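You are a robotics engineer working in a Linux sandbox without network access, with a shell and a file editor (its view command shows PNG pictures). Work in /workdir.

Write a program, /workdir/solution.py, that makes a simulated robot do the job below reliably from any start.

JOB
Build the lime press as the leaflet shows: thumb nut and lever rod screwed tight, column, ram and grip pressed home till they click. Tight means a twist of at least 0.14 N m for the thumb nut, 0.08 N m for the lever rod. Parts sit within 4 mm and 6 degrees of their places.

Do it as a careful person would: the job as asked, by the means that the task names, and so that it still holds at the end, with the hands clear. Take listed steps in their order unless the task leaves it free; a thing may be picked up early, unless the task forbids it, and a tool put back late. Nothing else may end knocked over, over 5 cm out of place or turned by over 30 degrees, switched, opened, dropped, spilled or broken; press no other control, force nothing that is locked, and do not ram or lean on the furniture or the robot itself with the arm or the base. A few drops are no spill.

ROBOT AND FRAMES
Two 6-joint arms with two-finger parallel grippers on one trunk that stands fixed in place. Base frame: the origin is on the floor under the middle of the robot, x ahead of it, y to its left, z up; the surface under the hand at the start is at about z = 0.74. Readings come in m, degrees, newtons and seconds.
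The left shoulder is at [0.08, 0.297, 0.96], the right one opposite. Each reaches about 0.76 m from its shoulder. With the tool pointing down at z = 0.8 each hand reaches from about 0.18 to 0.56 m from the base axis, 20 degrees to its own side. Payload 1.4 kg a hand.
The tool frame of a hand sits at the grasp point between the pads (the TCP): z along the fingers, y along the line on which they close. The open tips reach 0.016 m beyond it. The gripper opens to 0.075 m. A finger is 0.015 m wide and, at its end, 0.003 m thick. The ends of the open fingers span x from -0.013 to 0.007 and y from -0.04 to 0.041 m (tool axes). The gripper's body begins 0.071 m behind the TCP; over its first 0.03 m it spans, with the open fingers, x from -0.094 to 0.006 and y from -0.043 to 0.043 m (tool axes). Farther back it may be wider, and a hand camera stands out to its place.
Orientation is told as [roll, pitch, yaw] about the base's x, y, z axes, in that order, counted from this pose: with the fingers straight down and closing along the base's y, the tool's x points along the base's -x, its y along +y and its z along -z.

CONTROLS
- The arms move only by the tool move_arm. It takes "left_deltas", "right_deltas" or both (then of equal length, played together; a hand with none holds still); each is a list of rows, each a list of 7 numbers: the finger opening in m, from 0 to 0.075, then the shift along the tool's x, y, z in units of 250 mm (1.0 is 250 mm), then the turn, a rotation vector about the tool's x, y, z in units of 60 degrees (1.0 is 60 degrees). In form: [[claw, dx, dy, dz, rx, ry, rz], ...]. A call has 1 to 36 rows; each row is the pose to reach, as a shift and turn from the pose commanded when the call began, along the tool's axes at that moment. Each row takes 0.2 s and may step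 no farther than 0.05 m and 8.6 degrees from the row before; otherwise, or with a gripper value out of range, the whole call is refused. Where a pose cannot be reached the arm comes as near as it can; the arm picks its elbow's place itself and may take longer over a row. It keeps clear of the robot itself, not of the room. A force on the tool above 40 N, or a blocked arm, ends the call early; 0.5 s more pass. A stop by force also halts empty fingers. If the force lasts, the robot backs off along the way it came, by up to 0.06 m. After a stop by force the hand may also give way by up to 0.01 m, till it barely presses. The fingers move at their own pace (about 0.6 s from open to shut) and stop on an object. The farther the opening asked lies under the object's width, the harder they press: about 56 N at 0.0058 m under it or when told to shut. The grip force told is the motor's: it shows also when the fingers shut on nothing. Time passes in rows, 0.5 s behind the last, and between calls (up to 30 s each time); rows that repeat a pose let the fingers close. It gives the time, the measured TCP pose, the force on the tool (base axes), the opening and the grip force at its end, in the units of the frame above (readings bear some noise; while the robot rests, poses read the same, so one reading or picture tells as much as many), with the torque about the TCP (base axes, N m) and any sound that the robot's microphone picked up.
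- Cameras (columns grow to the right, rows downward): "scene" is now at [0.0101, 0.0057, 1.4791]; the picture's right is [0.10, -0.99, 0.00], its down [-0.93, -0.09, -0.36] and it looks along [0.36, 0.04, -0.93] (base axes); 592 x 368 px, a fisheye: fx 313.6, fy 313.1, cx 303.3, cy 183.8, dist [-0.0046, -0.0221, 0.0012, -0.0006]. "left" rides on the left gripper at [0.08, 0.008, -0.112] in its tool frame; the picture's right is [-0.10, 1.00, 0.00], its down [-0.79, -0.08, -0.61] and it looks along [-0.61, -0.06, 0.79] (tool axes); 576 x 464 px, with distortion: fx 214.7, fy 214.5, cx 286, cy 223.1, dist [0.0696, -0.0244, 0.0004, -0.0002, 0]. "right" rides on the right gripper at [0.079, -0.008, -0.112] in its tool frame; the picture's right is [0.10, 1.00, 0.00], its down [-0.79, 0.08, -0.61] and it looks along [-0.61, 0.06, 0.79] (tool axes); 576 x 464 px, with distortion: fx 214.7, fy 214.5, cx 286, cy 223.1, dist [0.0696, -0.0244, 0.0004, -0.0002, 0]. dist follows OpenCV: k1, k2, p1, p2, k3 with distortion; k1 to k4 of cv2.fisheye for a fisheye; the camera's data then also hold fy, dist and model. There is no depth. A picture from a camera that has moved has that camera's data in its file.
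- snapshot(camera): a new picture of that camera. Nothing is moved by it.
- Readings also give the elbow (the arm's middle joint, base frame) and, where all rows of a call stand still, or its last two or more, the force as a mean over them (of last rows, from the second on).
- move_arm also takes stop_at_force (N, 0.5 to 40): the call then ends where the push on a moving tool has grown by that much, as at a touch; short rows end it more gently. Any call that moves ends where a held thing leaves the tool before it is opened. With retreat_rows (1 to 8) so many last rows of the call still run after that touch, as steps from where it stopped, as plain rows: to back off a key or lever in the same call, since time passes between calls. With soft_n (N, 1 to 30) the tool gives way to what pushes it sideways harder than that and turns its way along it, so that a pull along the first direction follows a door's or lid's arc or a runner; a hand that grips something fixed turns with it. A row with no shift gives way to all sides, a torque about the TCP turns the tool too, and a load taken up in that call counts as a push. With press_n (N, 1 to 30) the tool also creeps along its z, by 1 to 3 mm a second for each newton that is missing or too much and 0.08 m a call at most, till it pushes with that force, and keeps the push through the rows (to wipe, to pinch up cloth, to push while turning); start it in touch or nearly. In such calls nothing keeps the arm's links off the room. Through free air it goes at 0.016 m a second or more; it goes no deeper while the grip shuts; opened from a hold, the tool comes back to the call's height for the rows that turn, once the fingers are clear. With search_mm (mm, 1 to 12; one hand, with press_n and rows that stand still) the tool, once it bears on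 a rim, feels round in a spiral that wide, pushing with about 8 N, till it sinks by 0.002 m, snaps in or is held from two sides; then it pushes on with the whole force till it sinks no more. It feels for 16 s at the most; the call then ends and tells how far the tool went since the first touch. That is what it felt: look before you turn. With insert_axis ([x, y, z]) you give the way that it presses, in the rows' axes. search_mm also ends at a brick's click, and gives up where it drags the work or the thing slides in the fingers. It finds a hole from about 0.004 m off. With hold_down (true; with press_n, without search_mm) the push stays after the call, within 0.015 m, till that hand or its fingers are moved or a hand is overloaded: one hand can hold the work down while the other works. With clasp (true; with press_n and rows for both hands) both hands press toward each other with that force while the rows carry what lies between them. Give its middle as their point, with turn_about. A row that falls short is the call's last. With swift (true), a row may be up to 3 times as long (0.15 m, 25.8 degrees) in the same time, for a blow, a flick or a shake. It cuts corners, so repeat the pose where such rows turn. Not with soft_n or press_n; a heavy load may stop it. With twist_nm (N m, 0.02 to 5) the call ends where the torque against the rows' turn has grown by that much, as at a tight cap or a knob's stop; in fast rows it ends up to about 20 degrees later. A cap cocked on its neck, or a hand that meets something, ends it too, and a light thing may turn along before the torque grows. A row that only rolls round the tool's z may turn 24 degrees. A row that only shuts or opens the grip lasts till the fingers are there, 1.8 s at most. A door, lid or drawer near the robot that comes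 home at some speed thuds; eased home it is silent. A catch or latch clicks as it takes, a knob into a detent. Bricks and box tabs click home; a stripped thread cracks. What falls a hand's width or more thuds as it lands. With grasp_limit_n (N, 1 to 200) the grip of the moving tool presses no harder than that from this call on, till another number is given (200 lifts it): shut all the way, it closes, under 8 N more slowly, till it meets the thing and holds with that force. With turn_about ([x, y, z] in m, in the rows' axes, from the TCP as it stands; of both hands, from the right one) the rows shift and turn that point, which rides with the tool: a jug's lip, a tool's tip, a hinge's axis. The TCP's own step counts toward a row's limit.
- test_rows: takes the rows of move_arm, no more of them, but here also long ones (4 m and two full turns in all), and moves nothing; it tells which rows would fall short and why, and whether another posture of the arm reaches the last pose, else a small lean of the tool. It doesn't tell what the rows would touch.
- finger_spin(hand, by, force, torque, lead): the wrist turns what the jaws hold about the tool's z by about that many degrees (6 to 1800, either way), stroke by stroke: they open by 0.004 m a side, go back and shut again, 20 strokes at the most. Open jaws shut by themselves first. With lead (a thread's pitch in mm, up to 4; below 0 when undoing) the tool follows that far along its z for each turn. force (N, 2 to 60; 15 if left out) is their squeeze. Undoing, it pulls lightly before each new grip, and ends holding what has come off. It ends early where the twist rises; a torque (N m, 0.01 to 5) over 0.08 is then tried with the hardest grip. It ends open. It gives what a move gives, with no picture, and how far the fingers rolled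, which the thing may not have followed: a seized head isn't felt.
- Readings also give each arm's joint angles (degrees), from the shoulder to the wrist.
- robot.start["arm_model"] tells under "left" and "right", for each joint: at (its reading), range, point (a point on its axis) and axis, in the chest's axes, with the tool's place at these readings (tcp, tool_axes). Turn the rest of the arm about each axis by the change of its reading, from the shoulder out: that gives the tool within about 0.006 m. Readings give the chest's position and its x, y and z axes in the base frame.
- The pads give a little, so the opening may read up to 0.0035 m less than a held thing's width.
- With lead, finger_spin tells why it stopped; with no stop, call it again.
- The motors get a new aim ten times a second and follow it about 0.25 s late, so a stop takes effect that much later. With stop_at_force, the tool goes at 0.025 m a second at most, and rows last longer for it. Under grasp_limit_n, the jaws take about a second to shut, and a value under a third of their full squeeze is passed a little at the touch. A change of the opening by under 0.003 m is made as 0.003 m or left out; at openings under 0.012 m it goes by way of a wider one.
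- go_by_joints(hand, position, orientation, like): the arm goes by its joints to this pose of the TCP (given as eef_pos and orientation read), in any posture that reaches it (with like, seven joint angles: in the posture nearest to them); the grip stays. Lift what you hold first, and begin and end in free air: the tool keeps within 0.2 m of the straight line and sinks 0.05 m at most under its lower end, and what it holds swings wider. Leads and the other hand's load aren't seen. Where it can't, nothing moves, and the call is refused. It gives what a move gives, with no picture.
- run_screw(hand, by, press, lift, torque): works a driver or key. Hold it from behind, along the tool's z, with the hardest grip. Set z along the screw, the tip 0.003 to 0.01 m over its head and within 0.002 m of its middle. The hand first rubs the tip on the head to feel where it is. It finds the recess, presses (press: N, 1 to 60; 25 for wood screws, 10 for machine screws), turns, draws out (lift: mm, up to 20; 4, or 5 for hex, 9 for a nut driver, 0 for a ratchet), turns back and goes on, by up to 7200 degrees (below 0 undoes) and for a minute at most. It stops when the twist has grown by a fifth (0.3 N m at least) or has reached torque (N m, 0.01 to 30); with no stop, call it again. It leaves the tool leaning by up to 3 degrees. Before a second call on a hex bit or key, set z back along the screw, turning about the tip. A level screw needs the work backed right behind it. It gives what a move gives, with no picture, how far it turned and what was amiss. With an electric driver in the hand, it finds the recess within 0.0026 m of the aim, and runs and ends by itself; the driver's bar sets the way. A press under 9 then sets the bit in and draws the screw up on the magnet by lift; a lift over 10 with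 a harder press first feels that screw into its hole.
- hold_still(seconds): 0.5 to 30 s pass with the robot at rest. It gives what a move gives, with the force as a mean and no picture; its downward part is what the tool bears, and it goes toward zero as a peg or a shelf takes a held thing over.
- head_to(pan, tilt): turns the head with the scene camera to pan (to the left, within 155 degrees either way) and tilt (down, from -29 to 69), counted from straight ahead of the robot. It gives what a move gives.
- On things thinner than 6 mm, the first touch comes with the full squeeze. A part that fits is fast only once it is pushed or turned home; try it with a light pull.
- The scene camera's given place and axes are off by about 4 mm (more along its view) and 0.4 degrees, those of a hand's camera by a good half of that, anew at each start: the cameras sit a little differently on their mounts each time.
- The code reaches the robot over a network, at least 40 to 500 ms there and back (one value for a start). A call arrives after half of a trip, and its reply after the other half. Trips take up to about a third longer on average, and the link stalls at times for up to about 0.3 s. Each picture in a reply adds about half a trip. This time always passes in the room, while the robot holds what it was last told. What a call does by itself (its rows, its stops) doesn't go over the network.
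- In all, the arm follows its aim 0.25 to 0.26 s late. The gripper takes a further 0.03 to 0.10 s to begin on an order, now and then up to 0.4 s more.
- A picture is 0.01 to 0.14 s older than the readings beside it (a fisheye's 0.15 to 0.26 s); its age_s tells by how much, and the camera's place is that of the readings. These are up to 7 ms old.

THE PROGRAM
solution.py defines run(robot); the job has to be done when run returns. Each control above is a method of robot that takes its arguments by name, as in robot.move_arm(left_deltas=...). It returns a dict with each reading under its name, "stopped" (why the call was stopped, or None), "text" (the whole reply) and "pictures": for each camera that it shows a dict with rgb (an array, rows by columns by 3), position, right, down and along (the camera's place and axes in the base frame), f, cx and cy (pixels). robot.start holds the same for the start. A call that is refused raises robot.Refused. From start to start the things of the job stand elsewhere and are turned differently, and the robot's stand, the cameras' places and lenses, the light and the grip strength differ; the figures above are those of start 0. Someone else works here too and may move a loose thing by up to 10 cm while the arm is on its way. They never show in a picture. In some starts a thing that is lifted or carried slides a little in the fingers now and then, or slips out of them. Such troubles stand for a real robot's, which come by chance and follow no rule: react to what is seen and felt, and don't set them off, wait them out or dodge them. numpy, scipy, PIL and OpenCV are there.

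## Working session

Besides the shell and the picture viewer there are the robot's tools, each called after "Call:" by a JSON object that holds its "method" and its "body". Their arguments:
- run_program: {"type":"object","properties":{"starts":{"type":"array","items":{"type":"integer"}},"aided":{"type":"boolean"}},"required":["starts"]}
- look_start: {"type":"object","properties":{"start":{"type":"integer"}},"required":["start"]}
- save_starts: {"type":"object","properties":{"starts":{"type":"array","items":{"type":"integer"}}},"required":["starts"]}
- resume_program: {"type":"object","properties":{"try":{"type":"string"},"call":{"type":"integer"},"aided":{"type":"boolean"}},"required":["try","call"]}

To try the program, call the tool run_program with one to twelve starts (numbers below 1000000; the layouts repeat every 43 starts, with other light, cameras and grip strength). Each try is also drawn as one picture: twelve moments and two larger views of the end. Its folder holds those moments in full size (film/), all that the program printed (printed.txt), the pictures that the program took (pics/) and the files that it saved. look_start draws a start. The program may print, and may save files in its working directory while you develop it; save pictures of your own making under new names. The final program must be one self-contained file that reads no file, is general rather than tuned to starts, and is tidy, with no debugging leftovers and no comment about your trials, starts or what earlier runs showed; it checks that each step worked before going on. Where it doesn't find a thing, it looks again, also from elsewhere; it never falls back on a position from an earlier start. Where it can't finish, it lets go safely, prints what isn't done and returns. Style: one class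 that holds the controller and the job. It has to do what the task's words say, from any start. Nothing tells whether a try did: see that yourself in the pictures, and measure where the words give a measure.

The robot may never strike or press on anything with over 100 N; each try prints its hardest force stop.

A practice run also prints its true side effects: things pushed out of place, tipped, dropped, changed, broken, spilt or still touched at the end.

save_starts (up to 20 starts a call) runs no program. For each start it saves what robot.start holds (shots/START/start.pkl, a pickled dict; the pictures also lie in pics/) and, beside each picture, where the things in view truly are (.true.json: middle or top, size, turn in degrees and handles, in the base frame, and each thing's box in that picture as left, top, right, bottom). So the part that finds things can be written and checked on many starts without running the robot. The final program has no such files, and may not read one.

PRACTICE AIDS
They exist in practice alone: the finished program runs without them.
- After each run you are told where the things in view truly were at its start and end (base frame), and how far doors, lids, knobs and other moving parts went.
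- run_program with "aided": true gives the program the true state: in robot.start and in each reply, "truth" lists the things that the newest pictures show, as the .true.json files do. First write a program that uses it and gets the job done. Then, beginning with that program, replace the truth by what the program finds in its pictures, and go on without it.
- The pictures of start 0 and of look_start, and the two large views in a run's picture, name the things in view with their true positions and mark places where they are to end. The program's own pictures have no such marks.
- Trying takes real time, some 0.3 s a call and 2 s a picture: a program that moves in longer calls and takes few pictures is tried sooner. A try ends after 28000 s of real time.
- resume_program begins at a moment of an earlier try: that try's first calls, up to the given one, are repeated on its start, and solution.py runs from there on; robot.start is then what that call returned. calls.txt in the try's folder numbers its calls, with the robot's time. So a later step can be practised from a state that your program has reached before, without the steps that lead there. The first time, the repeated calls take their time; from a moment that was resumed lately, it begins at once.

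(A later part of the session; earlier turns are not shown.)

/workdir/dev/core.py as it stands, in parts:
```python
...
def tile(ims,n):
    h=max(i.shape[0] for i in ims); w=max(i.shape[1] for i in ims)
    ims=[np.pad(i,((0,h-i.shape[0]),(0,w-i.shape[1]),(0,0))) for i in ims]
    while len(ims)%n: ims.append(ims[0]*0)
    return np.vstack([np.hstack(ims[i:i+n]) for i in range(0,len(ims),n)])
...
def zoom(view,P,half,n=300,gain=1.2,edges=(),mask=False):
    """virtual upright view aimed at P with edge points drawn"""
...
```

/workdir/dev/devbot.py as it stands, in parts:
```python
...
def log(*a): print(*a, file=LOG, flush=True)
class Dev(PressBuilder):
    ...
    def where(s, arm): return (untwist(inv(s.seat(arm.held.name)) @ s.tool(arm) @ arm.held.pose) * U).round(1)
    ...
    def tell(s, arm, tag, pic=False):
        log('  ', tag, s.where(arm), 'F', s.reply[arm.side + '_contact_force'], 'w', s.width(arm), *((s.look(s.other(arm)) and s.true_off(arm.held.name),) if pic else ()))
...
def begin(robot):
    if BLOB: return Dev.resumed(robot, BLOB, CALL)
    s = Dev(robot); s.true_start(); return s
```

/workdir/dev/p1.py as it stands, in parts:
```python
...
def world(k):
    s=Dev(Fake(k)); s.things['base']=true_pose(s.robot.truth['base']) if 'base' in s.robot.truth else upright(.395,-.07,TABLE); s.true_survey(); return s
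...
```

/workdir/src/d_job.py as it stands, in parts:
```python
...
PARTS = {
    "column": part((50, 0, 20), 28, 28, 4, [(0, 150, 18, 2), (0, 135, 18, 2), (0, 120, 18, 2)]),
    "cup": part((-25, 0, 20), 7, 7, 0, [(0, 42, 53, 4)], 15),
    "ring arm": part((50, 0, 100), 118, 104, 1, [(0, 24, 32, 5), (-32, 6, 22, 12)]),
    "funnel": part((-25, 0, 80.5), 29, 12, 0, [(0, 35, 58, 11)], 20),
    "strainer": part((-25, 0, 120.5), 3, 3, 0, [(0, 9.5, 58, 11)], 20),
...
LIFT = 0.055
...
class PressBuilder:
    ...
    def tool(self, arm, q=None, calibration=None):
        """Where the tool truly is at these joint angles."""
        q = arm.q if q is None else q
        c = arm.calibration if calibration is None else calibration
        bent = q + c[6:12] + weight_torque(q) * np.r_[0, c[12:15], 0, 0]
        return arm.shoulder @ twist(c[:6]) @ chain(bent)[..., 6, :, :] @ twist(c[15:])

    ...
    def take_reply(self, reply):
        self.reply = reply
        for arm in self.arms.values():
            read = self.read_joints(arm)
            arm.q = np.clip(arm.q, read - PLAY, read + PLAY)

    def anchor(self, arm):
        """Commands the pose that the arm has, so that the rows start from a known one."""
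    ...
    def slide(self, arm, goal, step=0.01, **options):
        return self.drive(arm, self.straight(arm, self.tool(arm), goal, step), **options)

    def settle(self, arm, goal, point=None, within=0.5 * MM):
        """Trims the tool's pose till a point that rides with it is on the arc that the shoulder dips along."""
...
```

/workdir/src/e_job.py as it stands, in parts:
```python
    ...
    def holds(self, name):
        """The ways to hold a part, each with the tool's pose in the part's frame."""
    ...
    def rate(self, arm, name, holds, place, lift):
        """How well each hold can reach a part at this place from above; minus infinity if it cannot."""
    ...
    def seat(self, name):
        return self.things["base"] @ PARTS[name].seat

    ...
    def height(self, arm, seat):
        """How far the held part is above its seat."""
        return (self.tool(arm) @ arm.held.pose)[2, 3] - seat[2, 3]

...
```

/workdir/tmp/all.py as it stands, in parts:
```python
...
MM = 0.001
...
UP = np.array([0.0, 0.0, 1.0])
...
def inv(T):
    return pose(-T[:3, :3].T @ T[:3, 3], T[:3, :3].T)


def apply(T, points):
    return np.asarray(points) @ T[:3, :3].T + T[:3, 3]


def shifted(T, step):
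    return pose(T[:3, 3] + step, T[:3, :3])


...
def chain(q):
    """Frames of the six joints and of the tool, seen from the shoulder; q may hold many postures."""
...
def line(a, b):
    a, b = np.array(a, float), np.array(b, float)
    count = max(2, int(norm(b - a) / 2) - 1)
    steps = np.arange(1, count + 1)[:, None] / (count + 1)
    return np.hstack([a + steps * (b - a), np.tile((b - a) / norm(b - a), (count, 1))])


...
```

```bash
cd /workdir && cat src/e_job.py dev/devbot.py dev/build.sh dev/core.py dev/x3.py dev/p1.py
```

```text
    # -------------------------------------------------------------- choosing how to hold a part

    def holds(self, name):
        """The ways to hold a part, each with the tool's pose in the part's frame."""
        spec, found = PARTS[name], []
        for (k, (x, z, width, depth)), pitch, azimuth in itertools.product(
                enumerate(spec.grasps), (0, 15, 25, 35, 45, 55, 65, 78, 90), range(0, 360, 90 if spec.symmetry else 15)):
            tool = tool_pose((x, 0, z), azimuth * DEG, pitch * DEG) @ pose((2 * MM, 0, -depth))
            hand = hand_balls(round(width + 0.002, 3))
            if (distance(SHAPES[name].solids, apply(tool, hand[:, :3])) - hand[:, 3]).min() > -0.5 * MM:
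                found.append(Record(tool=tool, width=width, opening=min(OPEN, width + 0.022), pitch=pitch,
                                    kind=(k, pitch, azimuth if spec.symmetry == 1 else 0)))
        return found

    def rate(self, arm, name, holds, place, lift):
        """How well each hold can reach a part at this place from above; minus infinity if it cannot."""
        tools = np.array([[shifted(place @ hold.tool, k * lift * UP) for k in (0, 0.3, 0.6, 1)] for hold in holds])
        q = self.solve(arm, tools)
        room = leeway(q).min(1)
        scores = np.full(len(holds), -np.inf)
        for opening in {hold.opening for hold in holds}:
            good = (room > 3 * DEG) & np.array([hold.opening == opening for hold in holds])
            if good.any():
                gap = self.clearance(arm, q[good].reshape(-1, 6), opening, without=[name], table=False, alone=True)
                gap = gap.reshape(-1, 4).min(1)
                centres, radii = self.balls(arm, q[good, 0], opening)
                over = centres[..., 2] - radii - TABLE - np.where(radii > 7.5 * MM, 8 * MM, 0.5 * MM)
                worth = np.minimum(room[good] / (25 * DEG), 1) + np.minimum(gap / 0.02, 1)
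                scores[good] = np.where((gap > 3 * MM) & (over.min(1) > 0), worth, -np.inf)
        return scores - [abs(hold.pitch - 25) / 80 for hold in holds]

    def seat(self, name):
        return self.things["base"] @ PARTS[name].seat

    def transfer(self, name, source, target, lift):
        """The best arm and holds to take a part from one place to another, or None."""
        holds, best = self.holds(name), None
        for arm in self.arms.values():
            takes = self.rate(arm, name, holds, source, LIFT)
            gives = self.rate(arm, name, holds, target, lift)
            for kind in {hold.kind for hold in holds}:
                same = [k for k, hold in enumerate(holds) if hold.kind == kind]
                take, give = same[np.argmax(takes[same])], same[np.argmax(gives[same])]
                score = takes[take] + gives[give] + min(takes[take], gives[give])
                if np.isfinite(score) and (best is None or score > best.score):
                    best = Record(score=score, arm=arm, take=holds[take], give=holds[give])
        return best

    # -------------------------------------------------------------- taking a part

    def sight_part(self, arm, name, cov):
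        """Corrects the pose of a standing part from a new picture; tells whether it is there."""
        view, T = self.look(arm), self.things[name]
        seen = fit(view, [(SHAPES[name], T)], T, cov, self.bodies(set(self.things) - {name}))
        if seen.share > 0.25:
            self.things[name] = T @ twist(seen.step)
        return seen.share > 0.25

    def take(self, arm, name, hold):
        """Grips a part and lifts it."""
        arm.opening = hold.opening
        self.travel(arm, shifted(self.things[name] @ hold.tool, LIFT * UP))
        T = self.things[name]
        carry = np.kron(np.eye(2), T[:3, :3].T)
        tilt = 0.5 if name in IN_HOLDER else 0.01
        turn = 4 if PARTS[name].symmetry or tilt_of(T) > 1 else 0.01
        if not self.sight_part(arm, name, carry @ spread(np.array([3, 3, 0.3]), np.array([tilt, tilt, turn])) @ carry.T):
            raise Trouble(f"the {name} is not where it was")
        goal = self.things[name] @ hold.tool
        self.slide(arm, shifted(goal, (LIFT - 0.01) * UP))
        self.slide(arm, goal, learn=True)
        self.settle(arm, goal, within=0.8 * MM)
        self.set_fingers(arm, 0.0, grasp_limit_n=PARTS[name].squeeze)
        if abs(self.width(arm) - hold.width + 1.5 * MM) > 4 * MM:
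            self.set_fingers(arm, hold.opening)
            self.slide(arm, shifted(goal, LIFT * UP))
            raise Trouble(f"the fingers missed the {name}")
        off = untwist(inv(self.tool(arm)) @ self.things.pop(name) @ hold.tool) * [1, 0, 1, 0, 1, 0]
        arm.held = Record(name=name, pose=twist(off) @ inv(hold.tool), width=self.width(arm))
        self.slide(arm, shifted(self.tool(arm), LIFT * UP), learn=True)

    def release(self, arm, lift=LIFT):
        """Leaves the held part where it is and rises."""
        name, tool = arm.held.name, self.tool(arm)
        self.things[name] = tool @ arm.held.pose
        self.set_fingers(arm, min(OPEN, arm.held.width + 0.018))
        arm.held = None
        self.slide(arm, shifted(tool, lift * UP))

    # -------------------------------------------------------------- fitting a part

    def sight_load(self, arm, watcher, cov):
        """Measures the held part against the press from one hand's camera.

        cov is the doubt about the part's place on the press, as a twist of the tool; gives the new one.
        """
        view, tool = self.look(watcher), self.tool(arm)
        press = self.sight_press(watcher, view)
        carry = adjoint(inv(tool) @ self.things["base"])
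        camera_cov = carry @ press.cov @ carry.T
        start = view.pose @ inv(self.camera(arm)) if watcher is arm else tool
        body = (SHAPES[arm.held.name], start @ arm.held.pose)
        prior = cov if watcher is arm else cov + camera_cov
        seen = fit(view, [body], start, prior, self.bodies())
        step, after = seen.step, np.linalg.inv(seen.info + np.linalg.inv(prior))
        if watcher is arm:
            after = after + camera_cov
        else:
            gain = cov @ np.linalg.inv(prior)
            step, after = gain @ step, cov - gain @ (prior - after) @ gain.T
        arm.held.pose = inv(tool) @ start @ twist(step) @ arm.held.pose
        return seen, after

    def watch(self, watcher, arm, point):
        """Brings the free hand's camera to see a point from the side of the working hand's."""
        choices = self.viewpoints(watcher, point, (0.2, 0.25, 0.31), (35, 50, 65))
        if not len(choices):
            return False
        eyes = (self.tool(watcher, choices) @ watcher.mount)[:, :3, 3] - point
        own = (self.tool(arm) @ arm.mount)[:3, 3] - point
        across = np.abs(eyes[:, 0] * own[1] - eyes[:, 1] * own[0]) / norm(eyes) ** 1.5 / norm(own[:2])
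        watcher.opening = OPEN
        for k in np.argsort(-across)[:3]:
            try:
                self.travel(watcher, self.tool(watcher, choices[k]))
                return True
            except Trouble:
                continue
        return False

    def height(self, arm, seat):
        """How far the held part is above its seat."""
        return (self.tool(arm) @ arm.held.pose)[2, 3] - seat[2, 3]

    def push(self, arm, force, point):
        """What to add to the joints' aims for a downward force through a point."""
        wrench = np.r_[-force * UP, np.cross(point - self.tool(arm)[:3, 3], -force * UP)]
        return jacobian(arm.q).T @ wrench / STIFFNESS

    def press(self, arm, force, point, rows=3):
        """Pushes down with this force through a point, without moving aside."""
        goal = arm.q + arm.bias + self.push(arm, force, point)
        arm.heading = np.zeros(6)
        return self.send(arm, [*np.linspace(arm.aim, goal, rows + 1)[1:], goal])

    def probe(self, arm, mouth):
        """Sets the held part down into its mate's mouth (a pose of the part); gives how deep it went."""
        entering = self.solve(arm, mouth @ inv(arm.held.pose))
        hover = self.tool(arm, self.dipped(entering, -3 * MM))
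        self.slide(arm, hover, 0.004)
        self.settle(arm, hover, (hover @ arm.held.pose)[:3, 3], 0.35 * MM)
        goal = self.dipped(arm.q, self.height(arm, mouth) + 3.5 * MM)
        self.drive(arm, np.linspace(arm.q, goal, 5)[1:])
        return -self.height(arm, mouth)

    def stir(self, arm, mouth, radius, force):
        """Circles with a light push, so that a part that stands on a rim finds the opening."""
        tool = shifted(mouth @ inv(arm.held.pose), -min(0, self.height(arm, mouth)) * -UP)
        turn = np.linspace(0, 1, 20)
        reach = radius * np.minimum(1, 2.5 * np.minimum(turn, 1.2 - turn)) * (turn < 1)
        path = self.solve(arm, np.array([shifted(tool, r * np.array([np.cos(a), np.sin(a), 0]))
                                         for r, a in zip(reach, 4 * np.pi * turn)]))
        self.send(arm, path + arm.bias + self.push(arm, force, mouth[:3, 3]))
        return -self.height(arm, mouth)


# ================= development layer
import pickle, base64, time, traceback
np.set_printoptions(precision=2, suppress=True, linewidth=200)
TRUE = {'press base': 'base', 'square column': 'column', 'juice cup': 'cup', 'ring arm': 'ring arm', 'funnel': 'funnel', 'strainer cone': 'strainer',
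        'pressing dome': 'dome', 'spacer sleeve': 'sleeve', 'gear head': 'gear head', 'thumb nut': 'nut', 'ram': 'ram', 'lever rod': 'rod', 'lever grip': 'grip', 'parts holder': 'holder'}
MID = {'ring arm': (-46, 0), 'gear head': (-36, -11)}
U = np.array([1e3, 1e3, 1e3, 57.3, 57.3, 57.3])
def true_pose(t):
    n = TRUE[t['name']]; yaw = (t['yaw'] + (0 if n == 'holder' else 90)) * DEG
    if n == 'grip' and t['foot_top_z'][1] - t['foot_top_z'][0] < 0.03:
        return pose(t['centre'], rotation((0, 0, yaw)) @ rotation((0, np.pi / 2, 0))) @ pose((0, 0, -0.027))
    return upright(*t['centre'][:2], t['foot_top_z'][0], yaw) @ pose((*(-np.array(MID.get(n, (0, 0))) * MM), 0))
class Spy:
    def __init__(s, robot): s.r = robot; s.start = robot.start; s.Refused = robot.Refused; s.n = 0; s.truth = {}; s.note(robot.start); s.trace = []
    def note(s, r):
        for t in r.get('truth') or []:
            if t['name'] in TRUE and not (t['name'] == 'parts holder' and t['centre'][1] > 0.3): s.truth[TRUE[t['name']]] = dict(t, n=s.n)
    def __getattr__(s, k):
        def call(**kw):
            r = getattr(s.r, k)(**kw); s.n += 1; s.note(r)
            extra = [l for l in r['text'].split('\n') if not l.startswith(('left', 'right', 'chest', 'head', 'time', 'stops so'))] if k != 'snapshot' else []
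            if extra: log('   >>', s.n, extra)
            return r
        return call
LOG = open('log.txt', 'w')
def log(*a): print(*a, file=LOG, flush=True)
class Dev(PressBuilder):
    keep = True
    def __init__(s, robot):
        super().__init__(Spy(robot))
    def look(s, arm):
        v = super().look(arm)
        if s.keep:
            pickle.dump(dict(view={k: x for k, x in vars(v).items() if k != 'tones'}, side=arm.side, things=dict(s.things), built=list(s.built), truth={k: t for k, t in s.robot.truth.items() if t['n'] == s.robot.n},
                             doubt=s.doubt(arm, np.eye(4)), arms={h: (s.tool(a), s.width(a), a.held and dict(vars(a.held))) for h, a in s.arms.items()}), open(f'v{s.robot.n:04d}.pkl', 'wb'))
        return v
    def sight_press(s, arm, view):
        r = super().sight_press(arm, view); log(' press', s.robot.n, arm.side, 'share %.2f' % r.share, r.count, r.step * U); return r
    def save(s, tag):
        state = {k: v for k, v in vars(s).items() if k not in ('robot', 'reply')}
        pickle.dump(state, open(f'state_{tag}_{s.robot.n}.pkl', 'wb')); log('== state', tag, s.robot.n, 't', s.reply.get('time_s'))
    @classmethod
    def resumed(cls, robot, blob, n):
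        s = cls.__new__(cls); vars(s).update(pickle.loads(base64.b64decode(blob))); s.robot = Spy(robot); s.robot.n = n; s.reply = robot.start
        if 'left_eef_pos' not in s.reply: s.take_reply(s.robot.hold_still(seconds=0.5))
        return s
    def true_survey(s):
        T = s.robot.truth
        for n, t in T.items():
            if n not in IN_HOLDER and n != 'base': s.things[n] = true_pose(t)
        for n, at in IN_HOLDER.items():
            if 'holder' in s.things: s.things[n] = s.things['holder'] @ pose(np.array(at) * MM)
        if 'base' in s.things:
            s.clutter = [(shape([box(100, 260, 0, 100, 280, 80), box(100, 260, 100, 270, 330, 80), box(300, 200, 0, 90, 50, 680)], [circle(1, 0)]), s.things['base'])]
    def true_start(s):
        for arm in s.arms.values():
            log('fingers', s.find_fingers(arm, s.robot.start['pictures'][arm.side]), untwist(arm.fingers) * U); s.anchor(arm)
        s.true_survey()
        s.take_reply(s.robot.head_to(pan=0, tilt=58))
        for arm in s.arms.values():
            s.slide(arm, tool_pose((*s.tool(arm)[:2, 3], 1.05), 0, 30 * DEG), 0.03); s.park(arm)
        v = s.robot.snapshot(camera='scene'); pickle.dump(v, open('scene0.pkl', 'wb')); s.things['base'] = find_base(make_view(v['pictures']['scene'])); log(untwist(s.things['base']) * U)
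        s.things['base'] = upright(round(s.things['base'][0, 3] / 0.05 + 0.1) * 0.05 - 0.005, round((s.things['base'][1, 3] - 0.03) / 0.05) * 0.05 + 0.03, TABLE); s.true_survey(); log(sorted(s.things))
        for arm in s.arms.values():
            s.calibrate(arm); log('calib', arm.calibration[:6] * U, arm.calibration[6:15] / DEG, arm.calibration[15:] * U, 'fric', arm.friction / DEG, 'bias', arm.bias / DEG); s.park(arm)
        s.save('calib')
    def sight_load(s, arm, watcher, cov):
        before = arm.held.pose; r, c = super().sight_load(arm, watcher, cov); n = arm.held.name
        log(' load', s.robot.n, watcher.side, 'share %.2f' % r.share, r.count, 'moved(tool)', (untwist(arm.held.pose @ inv(before)) * U).round(1), 'sd', (np.sqrt(np.diag(c)) * U).round(1), 'est', s.where(arm), 'true', s.true_off(n))
        return r, c
    def where(s, arm): return (untwist(inv(s.seat(arm.held.name)) @ s.tool(arm) @ arm.held.pose) * U).round(1)
    def true_off(s, n):
        t = s.robot.truth.get(n)
        if t is None or t['n'] < s.robot.n: return None
        return (untwist(inv(s.seat(n)) @ true_pose(t)) * U)[[0, 1, 2, 5]].round(1), t['tilt']
    def sight_part(s, arm, name, cov):
        before = s.things[name]; r = super().sight_part(arm, name, cov); log(' part', s.robot.n, name, r, (untwist(inv(before) @ s.things[name]) * U).round(1)); return r
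    def bring(s, name, plan=None):
        spec = PARTS[name]; plan = plan or s.transfer(name, s.things[name], s.seat(name), spec.clear + 0.025); arm = plan.arm
        log('---', name, arm.side, plan.take.kind, 'score %.1f' % plan.score)
        s.park(s.other(arm)); s.take(arm, name, plan.take); log(' width', s.width(arm), s.reply[arm.side + '_gripper_force'], 'bias', arm.bias / DEG)
        arm.held.pose = arm.held.pose @ plan.take.tool @ inv(plan.give.tool)
        seat = s.seat(name); at = lambda h: shifted(seat, h * UP) @ inv(arm.held.pose)
        s.travel(arm, at(spec.clear + 0.025)); s.slide(arm, at(spec.clear + 0.007), 0.005, learn=True)
        r, cov = s.sight_load(arm, arm, spread(np.array([1.2, 0.7, 1.2]), np.array([0.5, 1, 0.5])))
        if s.watch(s.other(arm), arm, seat[:3, 3] + (spec.clear + 0.01) * UP): s.sight_load(arm, s.other(arm), cov)
        return arm, seat, at
    def tell(s, arm, tag, pic=False):
        log('  ', tag, s.where(arm), 'F', s.reply[arm.side + '_contact_force'], 'w', s.width(arm), *((s.look(s.other(arm)) and s.true_off(arm.held.name),) if pic else ()))
    def trials(s, arm, offsets, radius=0.005, force=3):
        name = arm.held.name; mouth = shifted(s.seat(name), PARTS[name].entry * UP); bias = arm.bias.copy()
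        for k, o in enumerate(offsets):
            m = shifted(mouth, np.r_[o, 0] * MM); n = s.robot.n; d = s.probe(arm, m); out = ['off', o, 'calls', s.robot.n - n, 'probe %.1f' % (d * 1e3), s.where(arm)[:2]]
            s.press(arm, force, m[:3, 3], 2); d = -s.height(arm, m); out += ['press %.1f' % (d * 1e3), s.where(arm)[:2]]
            if d < 0.003: d = s.stir(arm, m, radius, force); out += ['stir %.1f' % (d * 1e3), s.where(arm)]
            log(*out)
            if k < len(offsets) - 1: arm.bias = bias.copy(); s.slide(arm, shifted(s.tool(arm), (d + 0.008) * UP), 0.005)
def begin(robot):
    if BLOB: return Dev.resumed(robot, BLOB, CALL)
    s = Dev(robot); s.true_start(); return s
#!/bin/bash
# build.sh experiment.py [state.pkl]
cd /workdir; cat src/[a-z]_*.py dev/devbot.py > solution.py
if [ -n "$2" ]; then n=$(basename $2 .pkl | sed 's/.*_//'); echo "BLOB='$(base64 -w0 $2)'; CALL=$n" >> solution.py; else echo "BLOB=None" >> solution.py; fi
cat $1 >> solution.py; python3 -m py_compile solution.py
"""loads the src files into one namespace"""
import glob,pickle,sys,time
_src=''.join(open(_f).read() for _f in sorted(glob.glob('/workdir/src/[a-z]_*.py'))); open('/workdir/tmp/all.py','w').write(_src); exec(compile(_src,'/workdir/tmp/all.py','exec'))
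np.set_printoptions(precision=3,suppress=True,linewidth=200)
def tile(ims,n):
    h=max(i.shape[0] for i in ims); w=max(i.shape[1] for i in ims)
    ims=[np.pad(i,((0,h-i.shape[0]),(0,w-i.shape[1]),(0,0))) for i in ims]
    while len(ims)%n: ims.append(ims[0]*0)
    return np.vstack([np.hstack(ims[i:i+n]) for i in range(0,len(ims),n)])
def label(im,t,y=14):
    cv2.putText(im,str(t),(3,y),cv2.FONT_HERSHEY_SIMPLEX,0.45,(255,0,255),1,cv2.LINE_AA); return im
def zoom(view,P,half,n=300,gain=1.2,edges=(),mask=False):
    """virtual upright view aimed at P with edge points drawn"""
    c=view.pose[:3,3]; z=np.array(P)-c; D=norm(z); z=z/D
    x=np.cross(z,UP) if abs(z[2])<0.97 else view.pose[:3,0]*(1 if view.fisheye else -1); x=x-z*(x@z); x/=norm(x); y=np.cross(z,x)
    a,b=np.meshgrid(*[((np.arange(n)+.5)/n*2-1)*half]*2)
    m=project(view,apply(inv(view.pose),P+a[...,None]*x+b[...,None]*y)).astype(np.float32)
    im=np.clip(cv2.remap(np.ascontiguousarray(view.rgb[...,::-1]),m,None,cv2.INTER_CUBIC)*gain,0,255).astype(np.uint8)
    if mask:
        f=cv2.remap(view.free,m,None,cv2.INTER_NEAREST); im[cv2.Canny(f*255,50,100)>0]=(255,255,0)
    for E,col in zip(edges,((255,0,255),(0,255,255),(0,0,255),(255,128,0))):
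        v=E[:,:3]-c; u=np.stack([v@x,v@y],1)/(v@z)[:,None]*D/half*n/2+n/2-0.5
        for p in u: cv2.circle(im,tuple(np.round(p*8).astype(int)),5,col,-1,cv2.LINE_AA,3)
    return im
def read_pose(r,h): return pose(r[h+'_eef_pos'],Rotation.from_euler('xyz',r[h+'_orientation'],degrees=True).as_matrix()@np.diag([-1.,1,-1]))
import json
def truth_file(s,cam='scene'):
    T=json.load(open(f'/workdir/shots/{s}/pics/000_{cam}.true.json')); return [v for v in T.values() if isinstance(v,list)][0]
def run(robot):
    s = begin(robot); arm = s.arms['left']; B = s.things['base']; rng = np.random.default_rng(0); s.keep = False
    tr = []; send = s.send
    def spy(arm, aims, **o):
        q0, a0 = s.read_joints(arm), arm.aim; r = send(arm, aims, **o); tr.append((q0, a0, np.array(aims), s.read_joints(arm))); return r
    s.send = spy
    for k in range(18):
        goal = tool_pose(apply(B, (-0.03 + 0.015 * rng.normal(), 0.08, rng.uniform(0.10, 0.2))), rng.uniform(-40, -20) * DEG, rng.uniform(25, 45) * DEG)
        at = lambda h: shifted(goal, h * MM * UP)
        e = lambda h: (s.tool(arm)[:3, 3] - at(h)[:3, 3]) * 1e3
        s.travel(arm, at(30)); mode = k % 3; n = s.robot.n
        s.slide(arm, at(10 if mode == 2 else 3), 0.005, learn=True); out = [e(10 if mode == 2 else 3)]
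        if mode < 2:
            s.settle(arm, at(3)); out.append(e(3))
            if mode == 1: arm.bias = arm.aim - arm.q - arm.heading * (arm.friction + PLAY)
            s.slide(arm, at(0), 0.0015)
        else:
            for h in (7, 4.5, 2, 0):
                arm.bias = arm.aim - arm.q - arm.heading * (arm.friction + PLAY)
                s.slide(arm, at(h), 0.0015); out.append(e(h))
        log(mode, s.robot.n - n, *[o.round(1) for o in out], '=>', e(0).round(1))
    pickle.dump(tr, open('trace.pkl', 'wb'))
"""offline: which parts can be moved straight to their seats"""
from core import *
exec(open('dev/devbot.py').read().replace("open('log.txt', 'w')","open('/dev/null','w')"))
class Fake:
    Refused=Exception
    def __init__(s,k): s.start=pickle.load(open(f'/workdir/shots/{k}/start.pkl','rb')); s.start['truth']=truth_file(k)+truth_file(k,'left')+truth_file(k,'right')
def world(k):
    s=Dev(Fake(k)); s.things['base']=true_pose(s.robot.truth['base']) if 'base' in s.robot.truth else upright(.395,-.07,TABLE); s.true_survey(); return s
if __name__=='__main__':
  for k in range(20):
    s=world(k); out=[]
    for n,p in PARTS.items():
        if n in s.things:
            b=s.transfer(n,s.things[n],s.seat(n),p.clear+0.025)
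            if b: out.append('%s%d'%(b.arm.side[0],b.take.pitch)+('!' if b.score<3 else ' '))
            else:
                H=s.holds(n); out.append('--'+''.join('%d'%any(np.isfinite(s.rate(a,n,H,T,l)).any() for a in s.arms.values()) for T,l in((s.things[n],LIFT),(s.seat(n),p.clear+0.025))))
        else: out.append('?')
        s.things[n]=s.seat(n)
    print('%2d'%k,(s.things['base'][:2,3]*100).round(0),' '.join('%-5s'%o for o in out))
  print(list(PARTS))
```

View /workdir/start0/pics/000_scene.png

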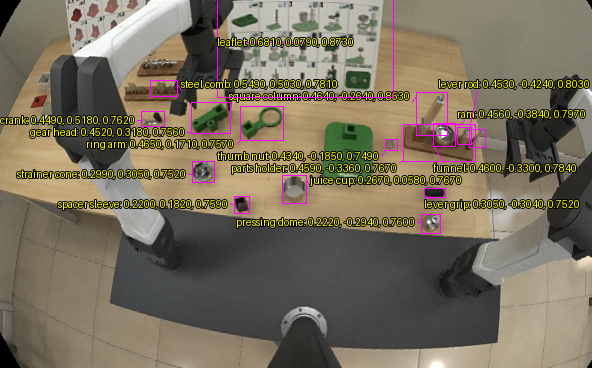

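```bash
cd /workdir && ls runs/013_start0 | head -50; tail -5 runs/013_start0/calls.txt; cat runs/013_start0/log.txt | cut -c1-220 | tail -30; ls tmp | head -80
```

```text
calls.txt
film
film.png
log.txt
pics
printed.txt
solution.py
state_cup_187.pkl
state_cuphover_86.pkl
v0077.pkl
v0084.pkl
v0086.pkl
v0183.pkl
v0187.pkl
183 379.4 s snapshot
184 381.2 s move_arm
185 382.6 s move_arm
186 385.0 s move_arm
187 385.3 s snapshot
--- cup left (0, 35, 0) score 5.6
 part 77 cup True [ 1.8 -0.4  0.1 -0.   0.  -0. ]
 width 0.0521 16.3 bias [ 0.08 -0.08 -0.16 -0.3   0.24 -0.01]
 press 84 left share 0.60 408 [-0.25  0.91 -0.55  0.03 -0.01  0.  ]
 load 84 left share 0.65 113 moved(tool) [ 0.1 -0.9 -0.6 -0.1  1.1  0.1] sd [0.2 0.2 0.3 0.4 0.2 0.4] est [-2.8 -0.8 13.7  0.1  1.6 -0.2] true (array([-3., -1., 13.,  0.]), 1)
 press 86 right share 0.62 270 [ 0.39  0.21  0.57  0.08 -0.03 -0.04]
 load 86 right share 0.50 104 moved(tool) [ 0.1 -0.   0.  -0.  -0.1  0. ] sd [0.2 0.2 0.2 0.4 0.2 0.4] est [-2.9 -0.7 13.9  0.2  1.5 -0.2] true (array([-3., -1., 13.,  0.]), 1)
== state cuphover 86 t 231.3
off (0, 0) calls 7 probe 0.3 [0.2 0. ] press 1.8 [-0.7  1.1] stir 5.4 [-0.9 -0.7  1.6 -0.1  0.2  0. ]
off (0.8, 0) calls 11 probe -1.1 [ 2.3 -1.8] press 0.3 [ 0.3 -1.4] stir 3.5 [-1.2  0.2  3.5  0.2  0.8 -0.1]
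off (0, 0.8) calls 9 probe 0.2 [-1.6  2.4] press 0.4 [-1.7  2.5] stir 4.1 [-1.5  0.4  2.9  0.2  0.6  0.5]
off (-1.5, 0) calls 7 probe 1.1 [-1.2  0.2] press 1.6 [-1.6  0.8] stir 4.1 [-2.2  0.1  2.9  0.2  0.3  0.4]
off (0, -1.5) calls 9 probe 0.3 [-1.6 -1.2] press 0.7 [-2.6 -0.2] stir 2.6 [-1.4  0.3  4.4  0.2  0.5  0.2]
off (2.5, 0) calls 9 probe 0.9 [3.1 0.2] press 0.8 [2.9 0.5] stir 0.8 [1.1 2.3 6.2 0.7 0.6 0.1]
off (0, 2.5) calls 11 probe -0.9 [ 0.7 -0.4] press -0.0 [-0.4  1.2] stir 1.5 [-1.   1.9  5.5 -0.   0.5  0. ]
off (0, 0) calls 11 probe -0.0 [-0.2 -0.3] press 3.4 [-2.4  0.8]
   down [-2.4  0.8  3.6  0.5  0.6 -0.3] F [0.8, -1.0, 0.7] w 0.0521 (array([-2.,  1.,  2.,  0.]), 3)
{'name': 'juice cup', 'centre': [0.37, -0.07, 0.787], 'size': [0.054, 0.054, 0.054], 'yaw': -90.0, 'tilt': 0, 'foot_top_z': [0.76, 0.814], 'n': 187}
== state cup 187 t 385.0
a.png
all.py
b.png
camfits.pkl
m0.png
m12.png
m18.png
m6.png
```

```bash
cd /workdir && cat > dev/x4.py <<'EOF'
def run(robot):
    s = begin(robot); arm = s.arms['left']; s.keep = False
    name = arm.held.name; mouth = shifted(s.seat(name), PARTS[name].entry * UP); bias = arm.bias.copy()
    for o, mm, f in [((0, 0), 4, 8), ((2, 0), 4, 8), ((0, 2), 4, 8), ((-2, 0), 6, 8), ((0, -2), 6, 4), ((2.5, 2.5), 6, 4), ((0, 0), 3, 3)]:
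        m = shifted(mouth, np.r_[o, 0] * MM); n = s.robot.n
        hover = shifted(m, 0.002 * UP) @ inv(arm.held.pose)
        s.slide(arm, hover, 0.004); s.settle(arm, hover, m[:3, 3], 0.6 * MM); w0 = s.where(arm); t0 = s.reply['time_s']
        axis = (chain(arm.aim)[6, :3, :3].T @ -UP).tolist()
        s.take_reply(s.robot.move_arm(left_deltas=[[0.0, 0, 0, 0, 0, 0, 0]] * 3, press_n=f, search_mm=mm, insert_axis=axis))
        w1 = s.where(arm); log('off', o, mm, f, w0, '->', w1, 'dt %.1f' % (s.reply['time_s'] - t0), s.reply['stopped'])
        s.anchor(arm); s.tell(arm, 'after', True)
        arm.bias = bias.copy(); s.slide(arm, shifted(s.tool(arm), (-s.height(arm, mouth) + 0.008) * UP), 0.005)
EOF
dev/build.sh dev/x4.py runs/013_start0/state_cuphover_86.pkl; grep -n "^8[4-8] " runs/013_start0/calls.txt
```

```text
84:84 223.0 s snapshot
85:85 231.3 s move_arm
86:86 231.6 s snapshot
87:87 233.3 s move_arm
88:88 234.4 s move_arm
```

Call:
{"method": "resume_program", "body": {"try": "runs/013_start0", "call": 86, "aided": true}}

```text
start 0: the program ran to its end; ended at 418 s after 56 calls; force stops 0; side effects: lp cup is still touched; picture: runs/014_start0/film.png
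truly, at the start (base frame, m): juice cup middle [0.267, 0.058, 0.767], turned -174.0 degrees; ring arm middle [0.465, 0.171, 0.757], turned 47.0 degrees; funnel middle [0.46, -0.33, 0.784], turned -94.0 degrees; strainer cone middle [0.299, 0.305, 0.752], turned 76.0 degrees; pressing dome middle [0.222, -0.294, 0.76], turned 103.0 degrees; spacer sleeve middle [0.22, 0.182, 0.759], turned 22.0 degrees; gear head middle [0.452, 0.318, 0.756], turned -138.0 degrees; square column middle [0.464, -0.264, 0.853], turned -94.0 degrees; thumb nut middle [0.434, -0.185, 0.749], turned -33.0 degrees; ram middle [0.456, -0.384, 0.797], turned -94.0 degrees; lever rod middle [0.453, -0.424, 0.803], turned -94.0 degrees; lever grip middle [0.305, -0.304, 0.752], turned -88.0 degrees; parts holder middle [0.459, -0.336, 0.767], turned -94.0 degrees; crank middle [0.449, 0.518, 0.762], turned -82.0 degrees; leaflet middle [0.681, 0.079, 0.873], turned -86.0 degrees; steel comb middle [0.549, 0.503, 0.781], turned -90.0 degrees
truly, at the end (base frame, m): juice cup middle [0.361, -0.073, 0.822], turned -91.0 degrees; ring arm middle [0.465, 0.171, 0.757], turned 47.0 degrees; funnel middle [0.458, -0.33, 0.784], turned -93.0 degrees; strainer cone middle [0.299, 0.305, 0.752], turned 76.0 degrees; pressing dome middle [0.222, -0.294, 0.76], turned 103.0 degrees; spacer sleeve middle [0.22, 0.182, 0.759], turned 22.0 degrees; gear head middle [0.452, 0.318, 0.756], turned -138.0 degrees; square column middle [0.445, -0.07, 0.859], turned -90.0 degrees; thumb nut middle [0.434, -0.185, 0.749], turned -33.0 degrees; ram middle [0.455, -0.384, 0.797], turned -93.0 degrees; lever rod middle [0.453, -0.424, 0.803], turned -93.0 degrees; lever grip middle [0.305, -0.304, 0.752],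 turned -88.0 degrees; press base middle [0.395, -0.07, 0.764], turned -90.0 degrees; parts holder middle [0.457, -0.336, 0.767], turned -93.0 degrees; leaflet middle [0.681, 0.079, 0.873], turned -86.0 degrees
```

```bash
cd /workdir && cut -c1-420 runs/014_start0/log.txt
```

```text
   >> 93 ['the left tool went since the first touch: [0.0028, -0.0003, -0.005]']
off (0, 0) 4 8 [-0.5  0.4  8.6  0.  -0.1 -0.1] -> [ 9.3 -6.   1.1 -1.6 -7.9  2.2] dt 19.0 None
   after [11.  -5.6  2.8 -1.6 -8.4  2.4] F [0.7, 0.3, 1.3] w 0.0516 (array([ 5., -4.,  4.,  2.]), 3)
   >> 106 ['the left tool went since the first touch: [0.0015, -0.0006, -0.0074]', 'stopped in row 3 (left hand): it sank and bears again, or is held from two sides; the commanded pose is now the measured one']
off (2, 0) 4 8 [ 2.3 -0.   9.6  0.1  0.4 -0.1] -> [ 10.1   0.3 -10.3   0.4  -2.5   0.2] dt 10.9 stopped in row 3 (left hand): it sank and bears again, or is held from two sides; the commanded pose is now the measured one
   after [  9.9   0.1 -10.2   0.4  -2.5   0.1] F [-1.3, 0.8, 1.0] w 0.0506 (array([ 1., -1.,  0.,  0.]), 3)
   >> 113 ['the left tool went since the first touch: [-0.0003, -0.0009, -0.0052]']
off (0, 2) 4 8 [ 0.2  1.7  8.8 -0.3 -0.2  0.2] -> [ 10.1  -1.6 -16.3  -0.2  -5.8   1.8] dt 20.1 None
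   after [ 11.4  -1.2 -14.6  -0.   -6.1   2. ] F [-1.3, 1.5, 1.3] w 0.0502 (array([ 0., -1.,  0.,  2.]), 0)
   >> 120 ['the left tool went since the first touch: [0.0065, 0.0017, -0.006]', 'stopped in row 3 (left hand): it sank and bears again, or is held from two sides; the commanded pose is now the measured one']
off (-2, 0) 6 8 [-2.   0.5  8.4  0.1  0.3 -0.1] -> [ 12.1  -4.8 -14.2  -2.   -5.8   2.5] dt 11.3 stopped in row 3 (left hand): it sank and bears again, or is held from two sides; the commanded pose is now the measured one
   after [ 12.3  -5.1 -14.   -2.   -5.9   2.5] F [0.6, -2.4, -0.7] w 0.0497 (array([-4., -4.,  1.,  2.]), 10)
   >> 126 ['the left tool went since the first touch: [-0.0001, 0.0001, -0.0039]']
off (0, -2) 6 4 [ 0.1 -2.1  8.9 -0.1  0.1 -0.2] -> [  6.2  -2.9 -19.   -1.9  -2.4   0.4] dt 19.7 None
   after [  5.8  -4.  -17.8  -2.1  -2.5   0.3] F [1.1, 0.9, 0.9] w 0.0491 (array([-9., -3.,  1., -3.]), 12)
   >> 133 ['the left tool went since the first touch: [-0.0102, -0.0076, -0.0037]']
off (2.5, 2.5) 6 4 [ 2.1  2.8  8.5 -0.3  0.4 -0. ] -> [ -3.7 -11.7 -18.7  -2.8  -4.4   0.9] dt 19.9 None
   after [ -2.1 -11.4 -17.6  -2.7  -4.8   1.1] F [-1.7, 3.9, 0.5] w 0.0489 (array([-15.,  -9.,   4.,  -2.]), 6)
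   >> 139 ['the left tool went since the first touch: [0.0021, -0.0025, -0.0033]']
off (0, 0) 3 3 [0.1 0.4 8.1 0.1 0.1 0.2] -> [  7.1  -7.4 -18.3  -4.9  -6.4   2.7] dt 19.2 None
   after [  8.2  -8.1 -17.4  -5.1  -6.6   2.8] F [0.7, -1.0, -1.1] w 0.0488 (array([-8., -3.,  2., -1.]), 8)
```

```bash
cd /workdir && export OMP_NUM_THREADS=1 OPENBLAS_NUM_THREADS=1 && time python3 dev/p1.py && cat > dev/p2.py <<'EOF'
from p1 import *
s=world(0); s.things['column']=s.seat('column'); s.things['cup']=s.seat('cup')
n='ring arm'; H=s.holds(n); p=PARTS[n]
print(len(H),[h.kind for h in H])
for a in s.arms.values():
    for T,l in ((s.things[n],LIFT),(s.seat(n),p.clear+0.025),(s.seat(n),p.clear+0.010)):
        r=s.rate(a,n,H,T,l); print(a.side,[(h.kind,round(x,1)) for h,x in zip(H,r) if np.isfinite(x)])
EOF
python3 dev/p2.py | cut -c1-1500
```

```text
 0 [40. -7.] r25   l35   --11  r25   l25   r25   r45   --11  r25   r25   r25   r78  
 1 [40. 13.] l35   r35   --11  l35   l25   l25   l35   l25   l35   l45   r35   --01 
 2 [44. -7.] r25   l35   --11  r25   r25   r25   --11  l45   r35   r35   r25   r65  
 3 [40. 13.] l25   r55   --11  l25   l25   l25   --01  l15   --11  l35   l35   --01 
 4 [40.  8.] l35   l35   --11  r25   l25   r25   l35   l25   r35   r35   r35   r90  
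 5 [44. -2.] r35   l35   --11  r25   l25   r25   r35   --11  r35   r35   r35   r90! 
 6 [40. 13.] l35   r55   --11  l35   l25   l25   l35   l25   l35   l45   r35   l65  
 7 [50.  8.] l55   l35   --11  r35   l35   r55   l35   l25   l35   r45   r45   --01 
 8 [50.  8.] l55   l35   --01  r35   l25   r35   --01  --11  l35   r45   r45   r65  
 9 [50. 13.] ?     l35   --01  ?     l25   l25   l35   l25   l35   ?     ?     l45  
10 [40. -2.] r25   r35   --11  r25   l25   r25   r35   --11  l35   r35   r25   r65  
11 [40.  3.] r35   l35   --11  r25   l25   r25   l35   --11  l25   r35   r35   --01 
12 [40. 13.] l45   r25   --01  l35   l25   r35   l35   --11  --01  r45   r35   r90! 
13 [40. -2.] r25   l35   --11  r25   l0!   r25   r35   --01  l35   r35   r25   --01 
14 [50. 13.] ?     l35   --11  ?     l25   l35   l35   l25   l35   ?     ?     r65  
15 [50. -2.] r45   l35   --11  r25   l25   r45   r45   l35   r35   r35   r35   r65  
16 [40. -2.] r25   r0    --01  r25   l25   r25   r35   --11  l35   r35   r25   --01 
17 [44. -2.] r35   l35   --11  r25   r25   r25   --01  l35   r35   r35   r35   --01 
18 [40.  8.] r45   l35   --01  r25   l25   r25   l35   --11  l25   r35   r35   r78  
19 [50. -7.] r35   l45   --11  r25   l35   r25   r45   r45   r35   r35   r35   l78  
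['column', 'cup', 'ring arm', 'funnel', 'strainer', 'dome', 'sleeve', 'gear head', 'nut', 'ram', 'rod', 'grip']
40 [(0, 0, 0), (0, 0, 90), (0, 0, 180), (0, 0, 270), (0, 15, 0), (0, 15, 90), (0, 15, 180), (0, 15, 270), (0, 25, 0), (0, 25, 90), (0, 25, 180), (0, 25, 270), (0, 35, 0), (0, 35, 90), (0, 35, 180), (0, 35, 270), (0, 45, 0), (0, 45, 90), (0, 45, 180), (0, 45, 270), (0, 55, 0), (0, 55, 90), (0, 55, 180), (0, 55, 270), (0, 65, 0), (0, 65, 90), (0, 65, 180), (0, 65, 270), (0, 78, 0), (0, 78, 90), (0, 78, 180), (0, 78, 270), (0, 90, 0), (0, 90, 90), (0, 90, 180), (0, 90, 270), (1, 0, 180), (1, 15, 180), (1, 25, 0), (1, 35, 0)]
left [((0, 0, 90), np.float64(0.9)), ((0, 0, 180), np.float64(1.7)), ((0, 0, 270), np.float64(1.7)), ((0, 15, 180), np.float64(1.9)), ((0, 15, 270), np.float64(1.9)), ((0, 25, 180), np.float64(2.0)), ((0, 25, 270), np.float64(2.0)), ((0, 35, 180), np.float64(1.9)), ((0, 35, 270), np.float64(1.9)), ((0, 45, 180), np.float64(1.1)), ((0, 45, 270), np.float64(1.8)), ((1, 0, 180), np.float64(1.3))]
left [((0, 55, 0), np.float64(0.9)), ((0, 55, 270), np.float64(0.9)), ((0, 65, 0), np.float64(1.4)), ((0, 65, 270), np.float64(1.4)), ((0, 78, 0), np.float64(1.2)), ((0, 78, 270), np.float64(1.2)), ((0, 90, 270), np.float64(0.7))]
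left [((0, 55, 0), np.float64(0.9)), ((0, 55, 270), np.float64(0.9)), ((0, 65, 0), np.float64(1.4)), ((0, 65, 270), np.float64(1.4)), ((0, 78, 0), np.float64(1.2)), ((0, 78, 270), np.float64(1.2)), ((0, 90, 270), np.float64(0.7))]
right [((0, 35, 270), np.float64(1.4)), ((0, 45, 270), np.float64(1.8))]
right [((0, 55, 0), np.float64(0.9)), ((0, 55, 90), np.float64(0.9)), ((0, 65, 0), np.float64(1.4)), ((0, 65, 90), np.float64(1.4)), ((0, 78, 0), np.float64(1.2)), ((0, 78, 90), np.float64(0.7))]
right [((0, 55, 0), np.float64(0.9)), ((0, 55, 90), np.float64(0.9)), ((0, 65, 0), np.float64(1.4)), ((0, 65, 90), np.float64(1.4)), ((0, 78, 0), np.float64(1.2)), ((0, 78, 90), np.float64(0.7))]
real	0m42.990s
user	0m38.372s
sys	0m2.080s
```

```bash
cd /workdir && export OMP_NUM_THREADS=1 && cat > dev/v5.py <<'EOF'
from core import *
def load(f):
    d=pickle.load(open(f,'rb')); v=Record(**d['view']); r,g,b=cv2.split(cv2.GaussianBlur(v.rgb.astype(np.float32),(0,0),0.5)); v.tones=np.dstack([(r+g+b)/3,1.5*(g-r),r-b]); d['v']=v; return d
if __name__=='__main__':
    ims=[]
    for f,h in (('runs/013_start0/v0187.pkl','left'),('runs/011_start0/'+sorted(x for x in __import__('os').listdir('runs/011_start0') if x[0]=='v')[-1],'right')):
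        d=load(f); T,w,held=d['arms'][h]; P=apply(T,(-0.03,0,-0.05))
        E=[]
        for z in (-64,-71): E.append(np.vstack([line((-96,-44,z),(6,-44,z)),line((-96,44,z),(6,44,z)),line((-96,-44,z),(-96,44,z)),line((6,-44,z),(6,44,z))])[:,:3]*MM)
        ims.append(zoom(d['v'],P,0.13,560,1.8,[apply(T,e) for e in E]))
    cv2.imwrite('tmp/a.png',tile(ims,2))
EOF
python3 dev/v5.py
```

```text
(no output)
```

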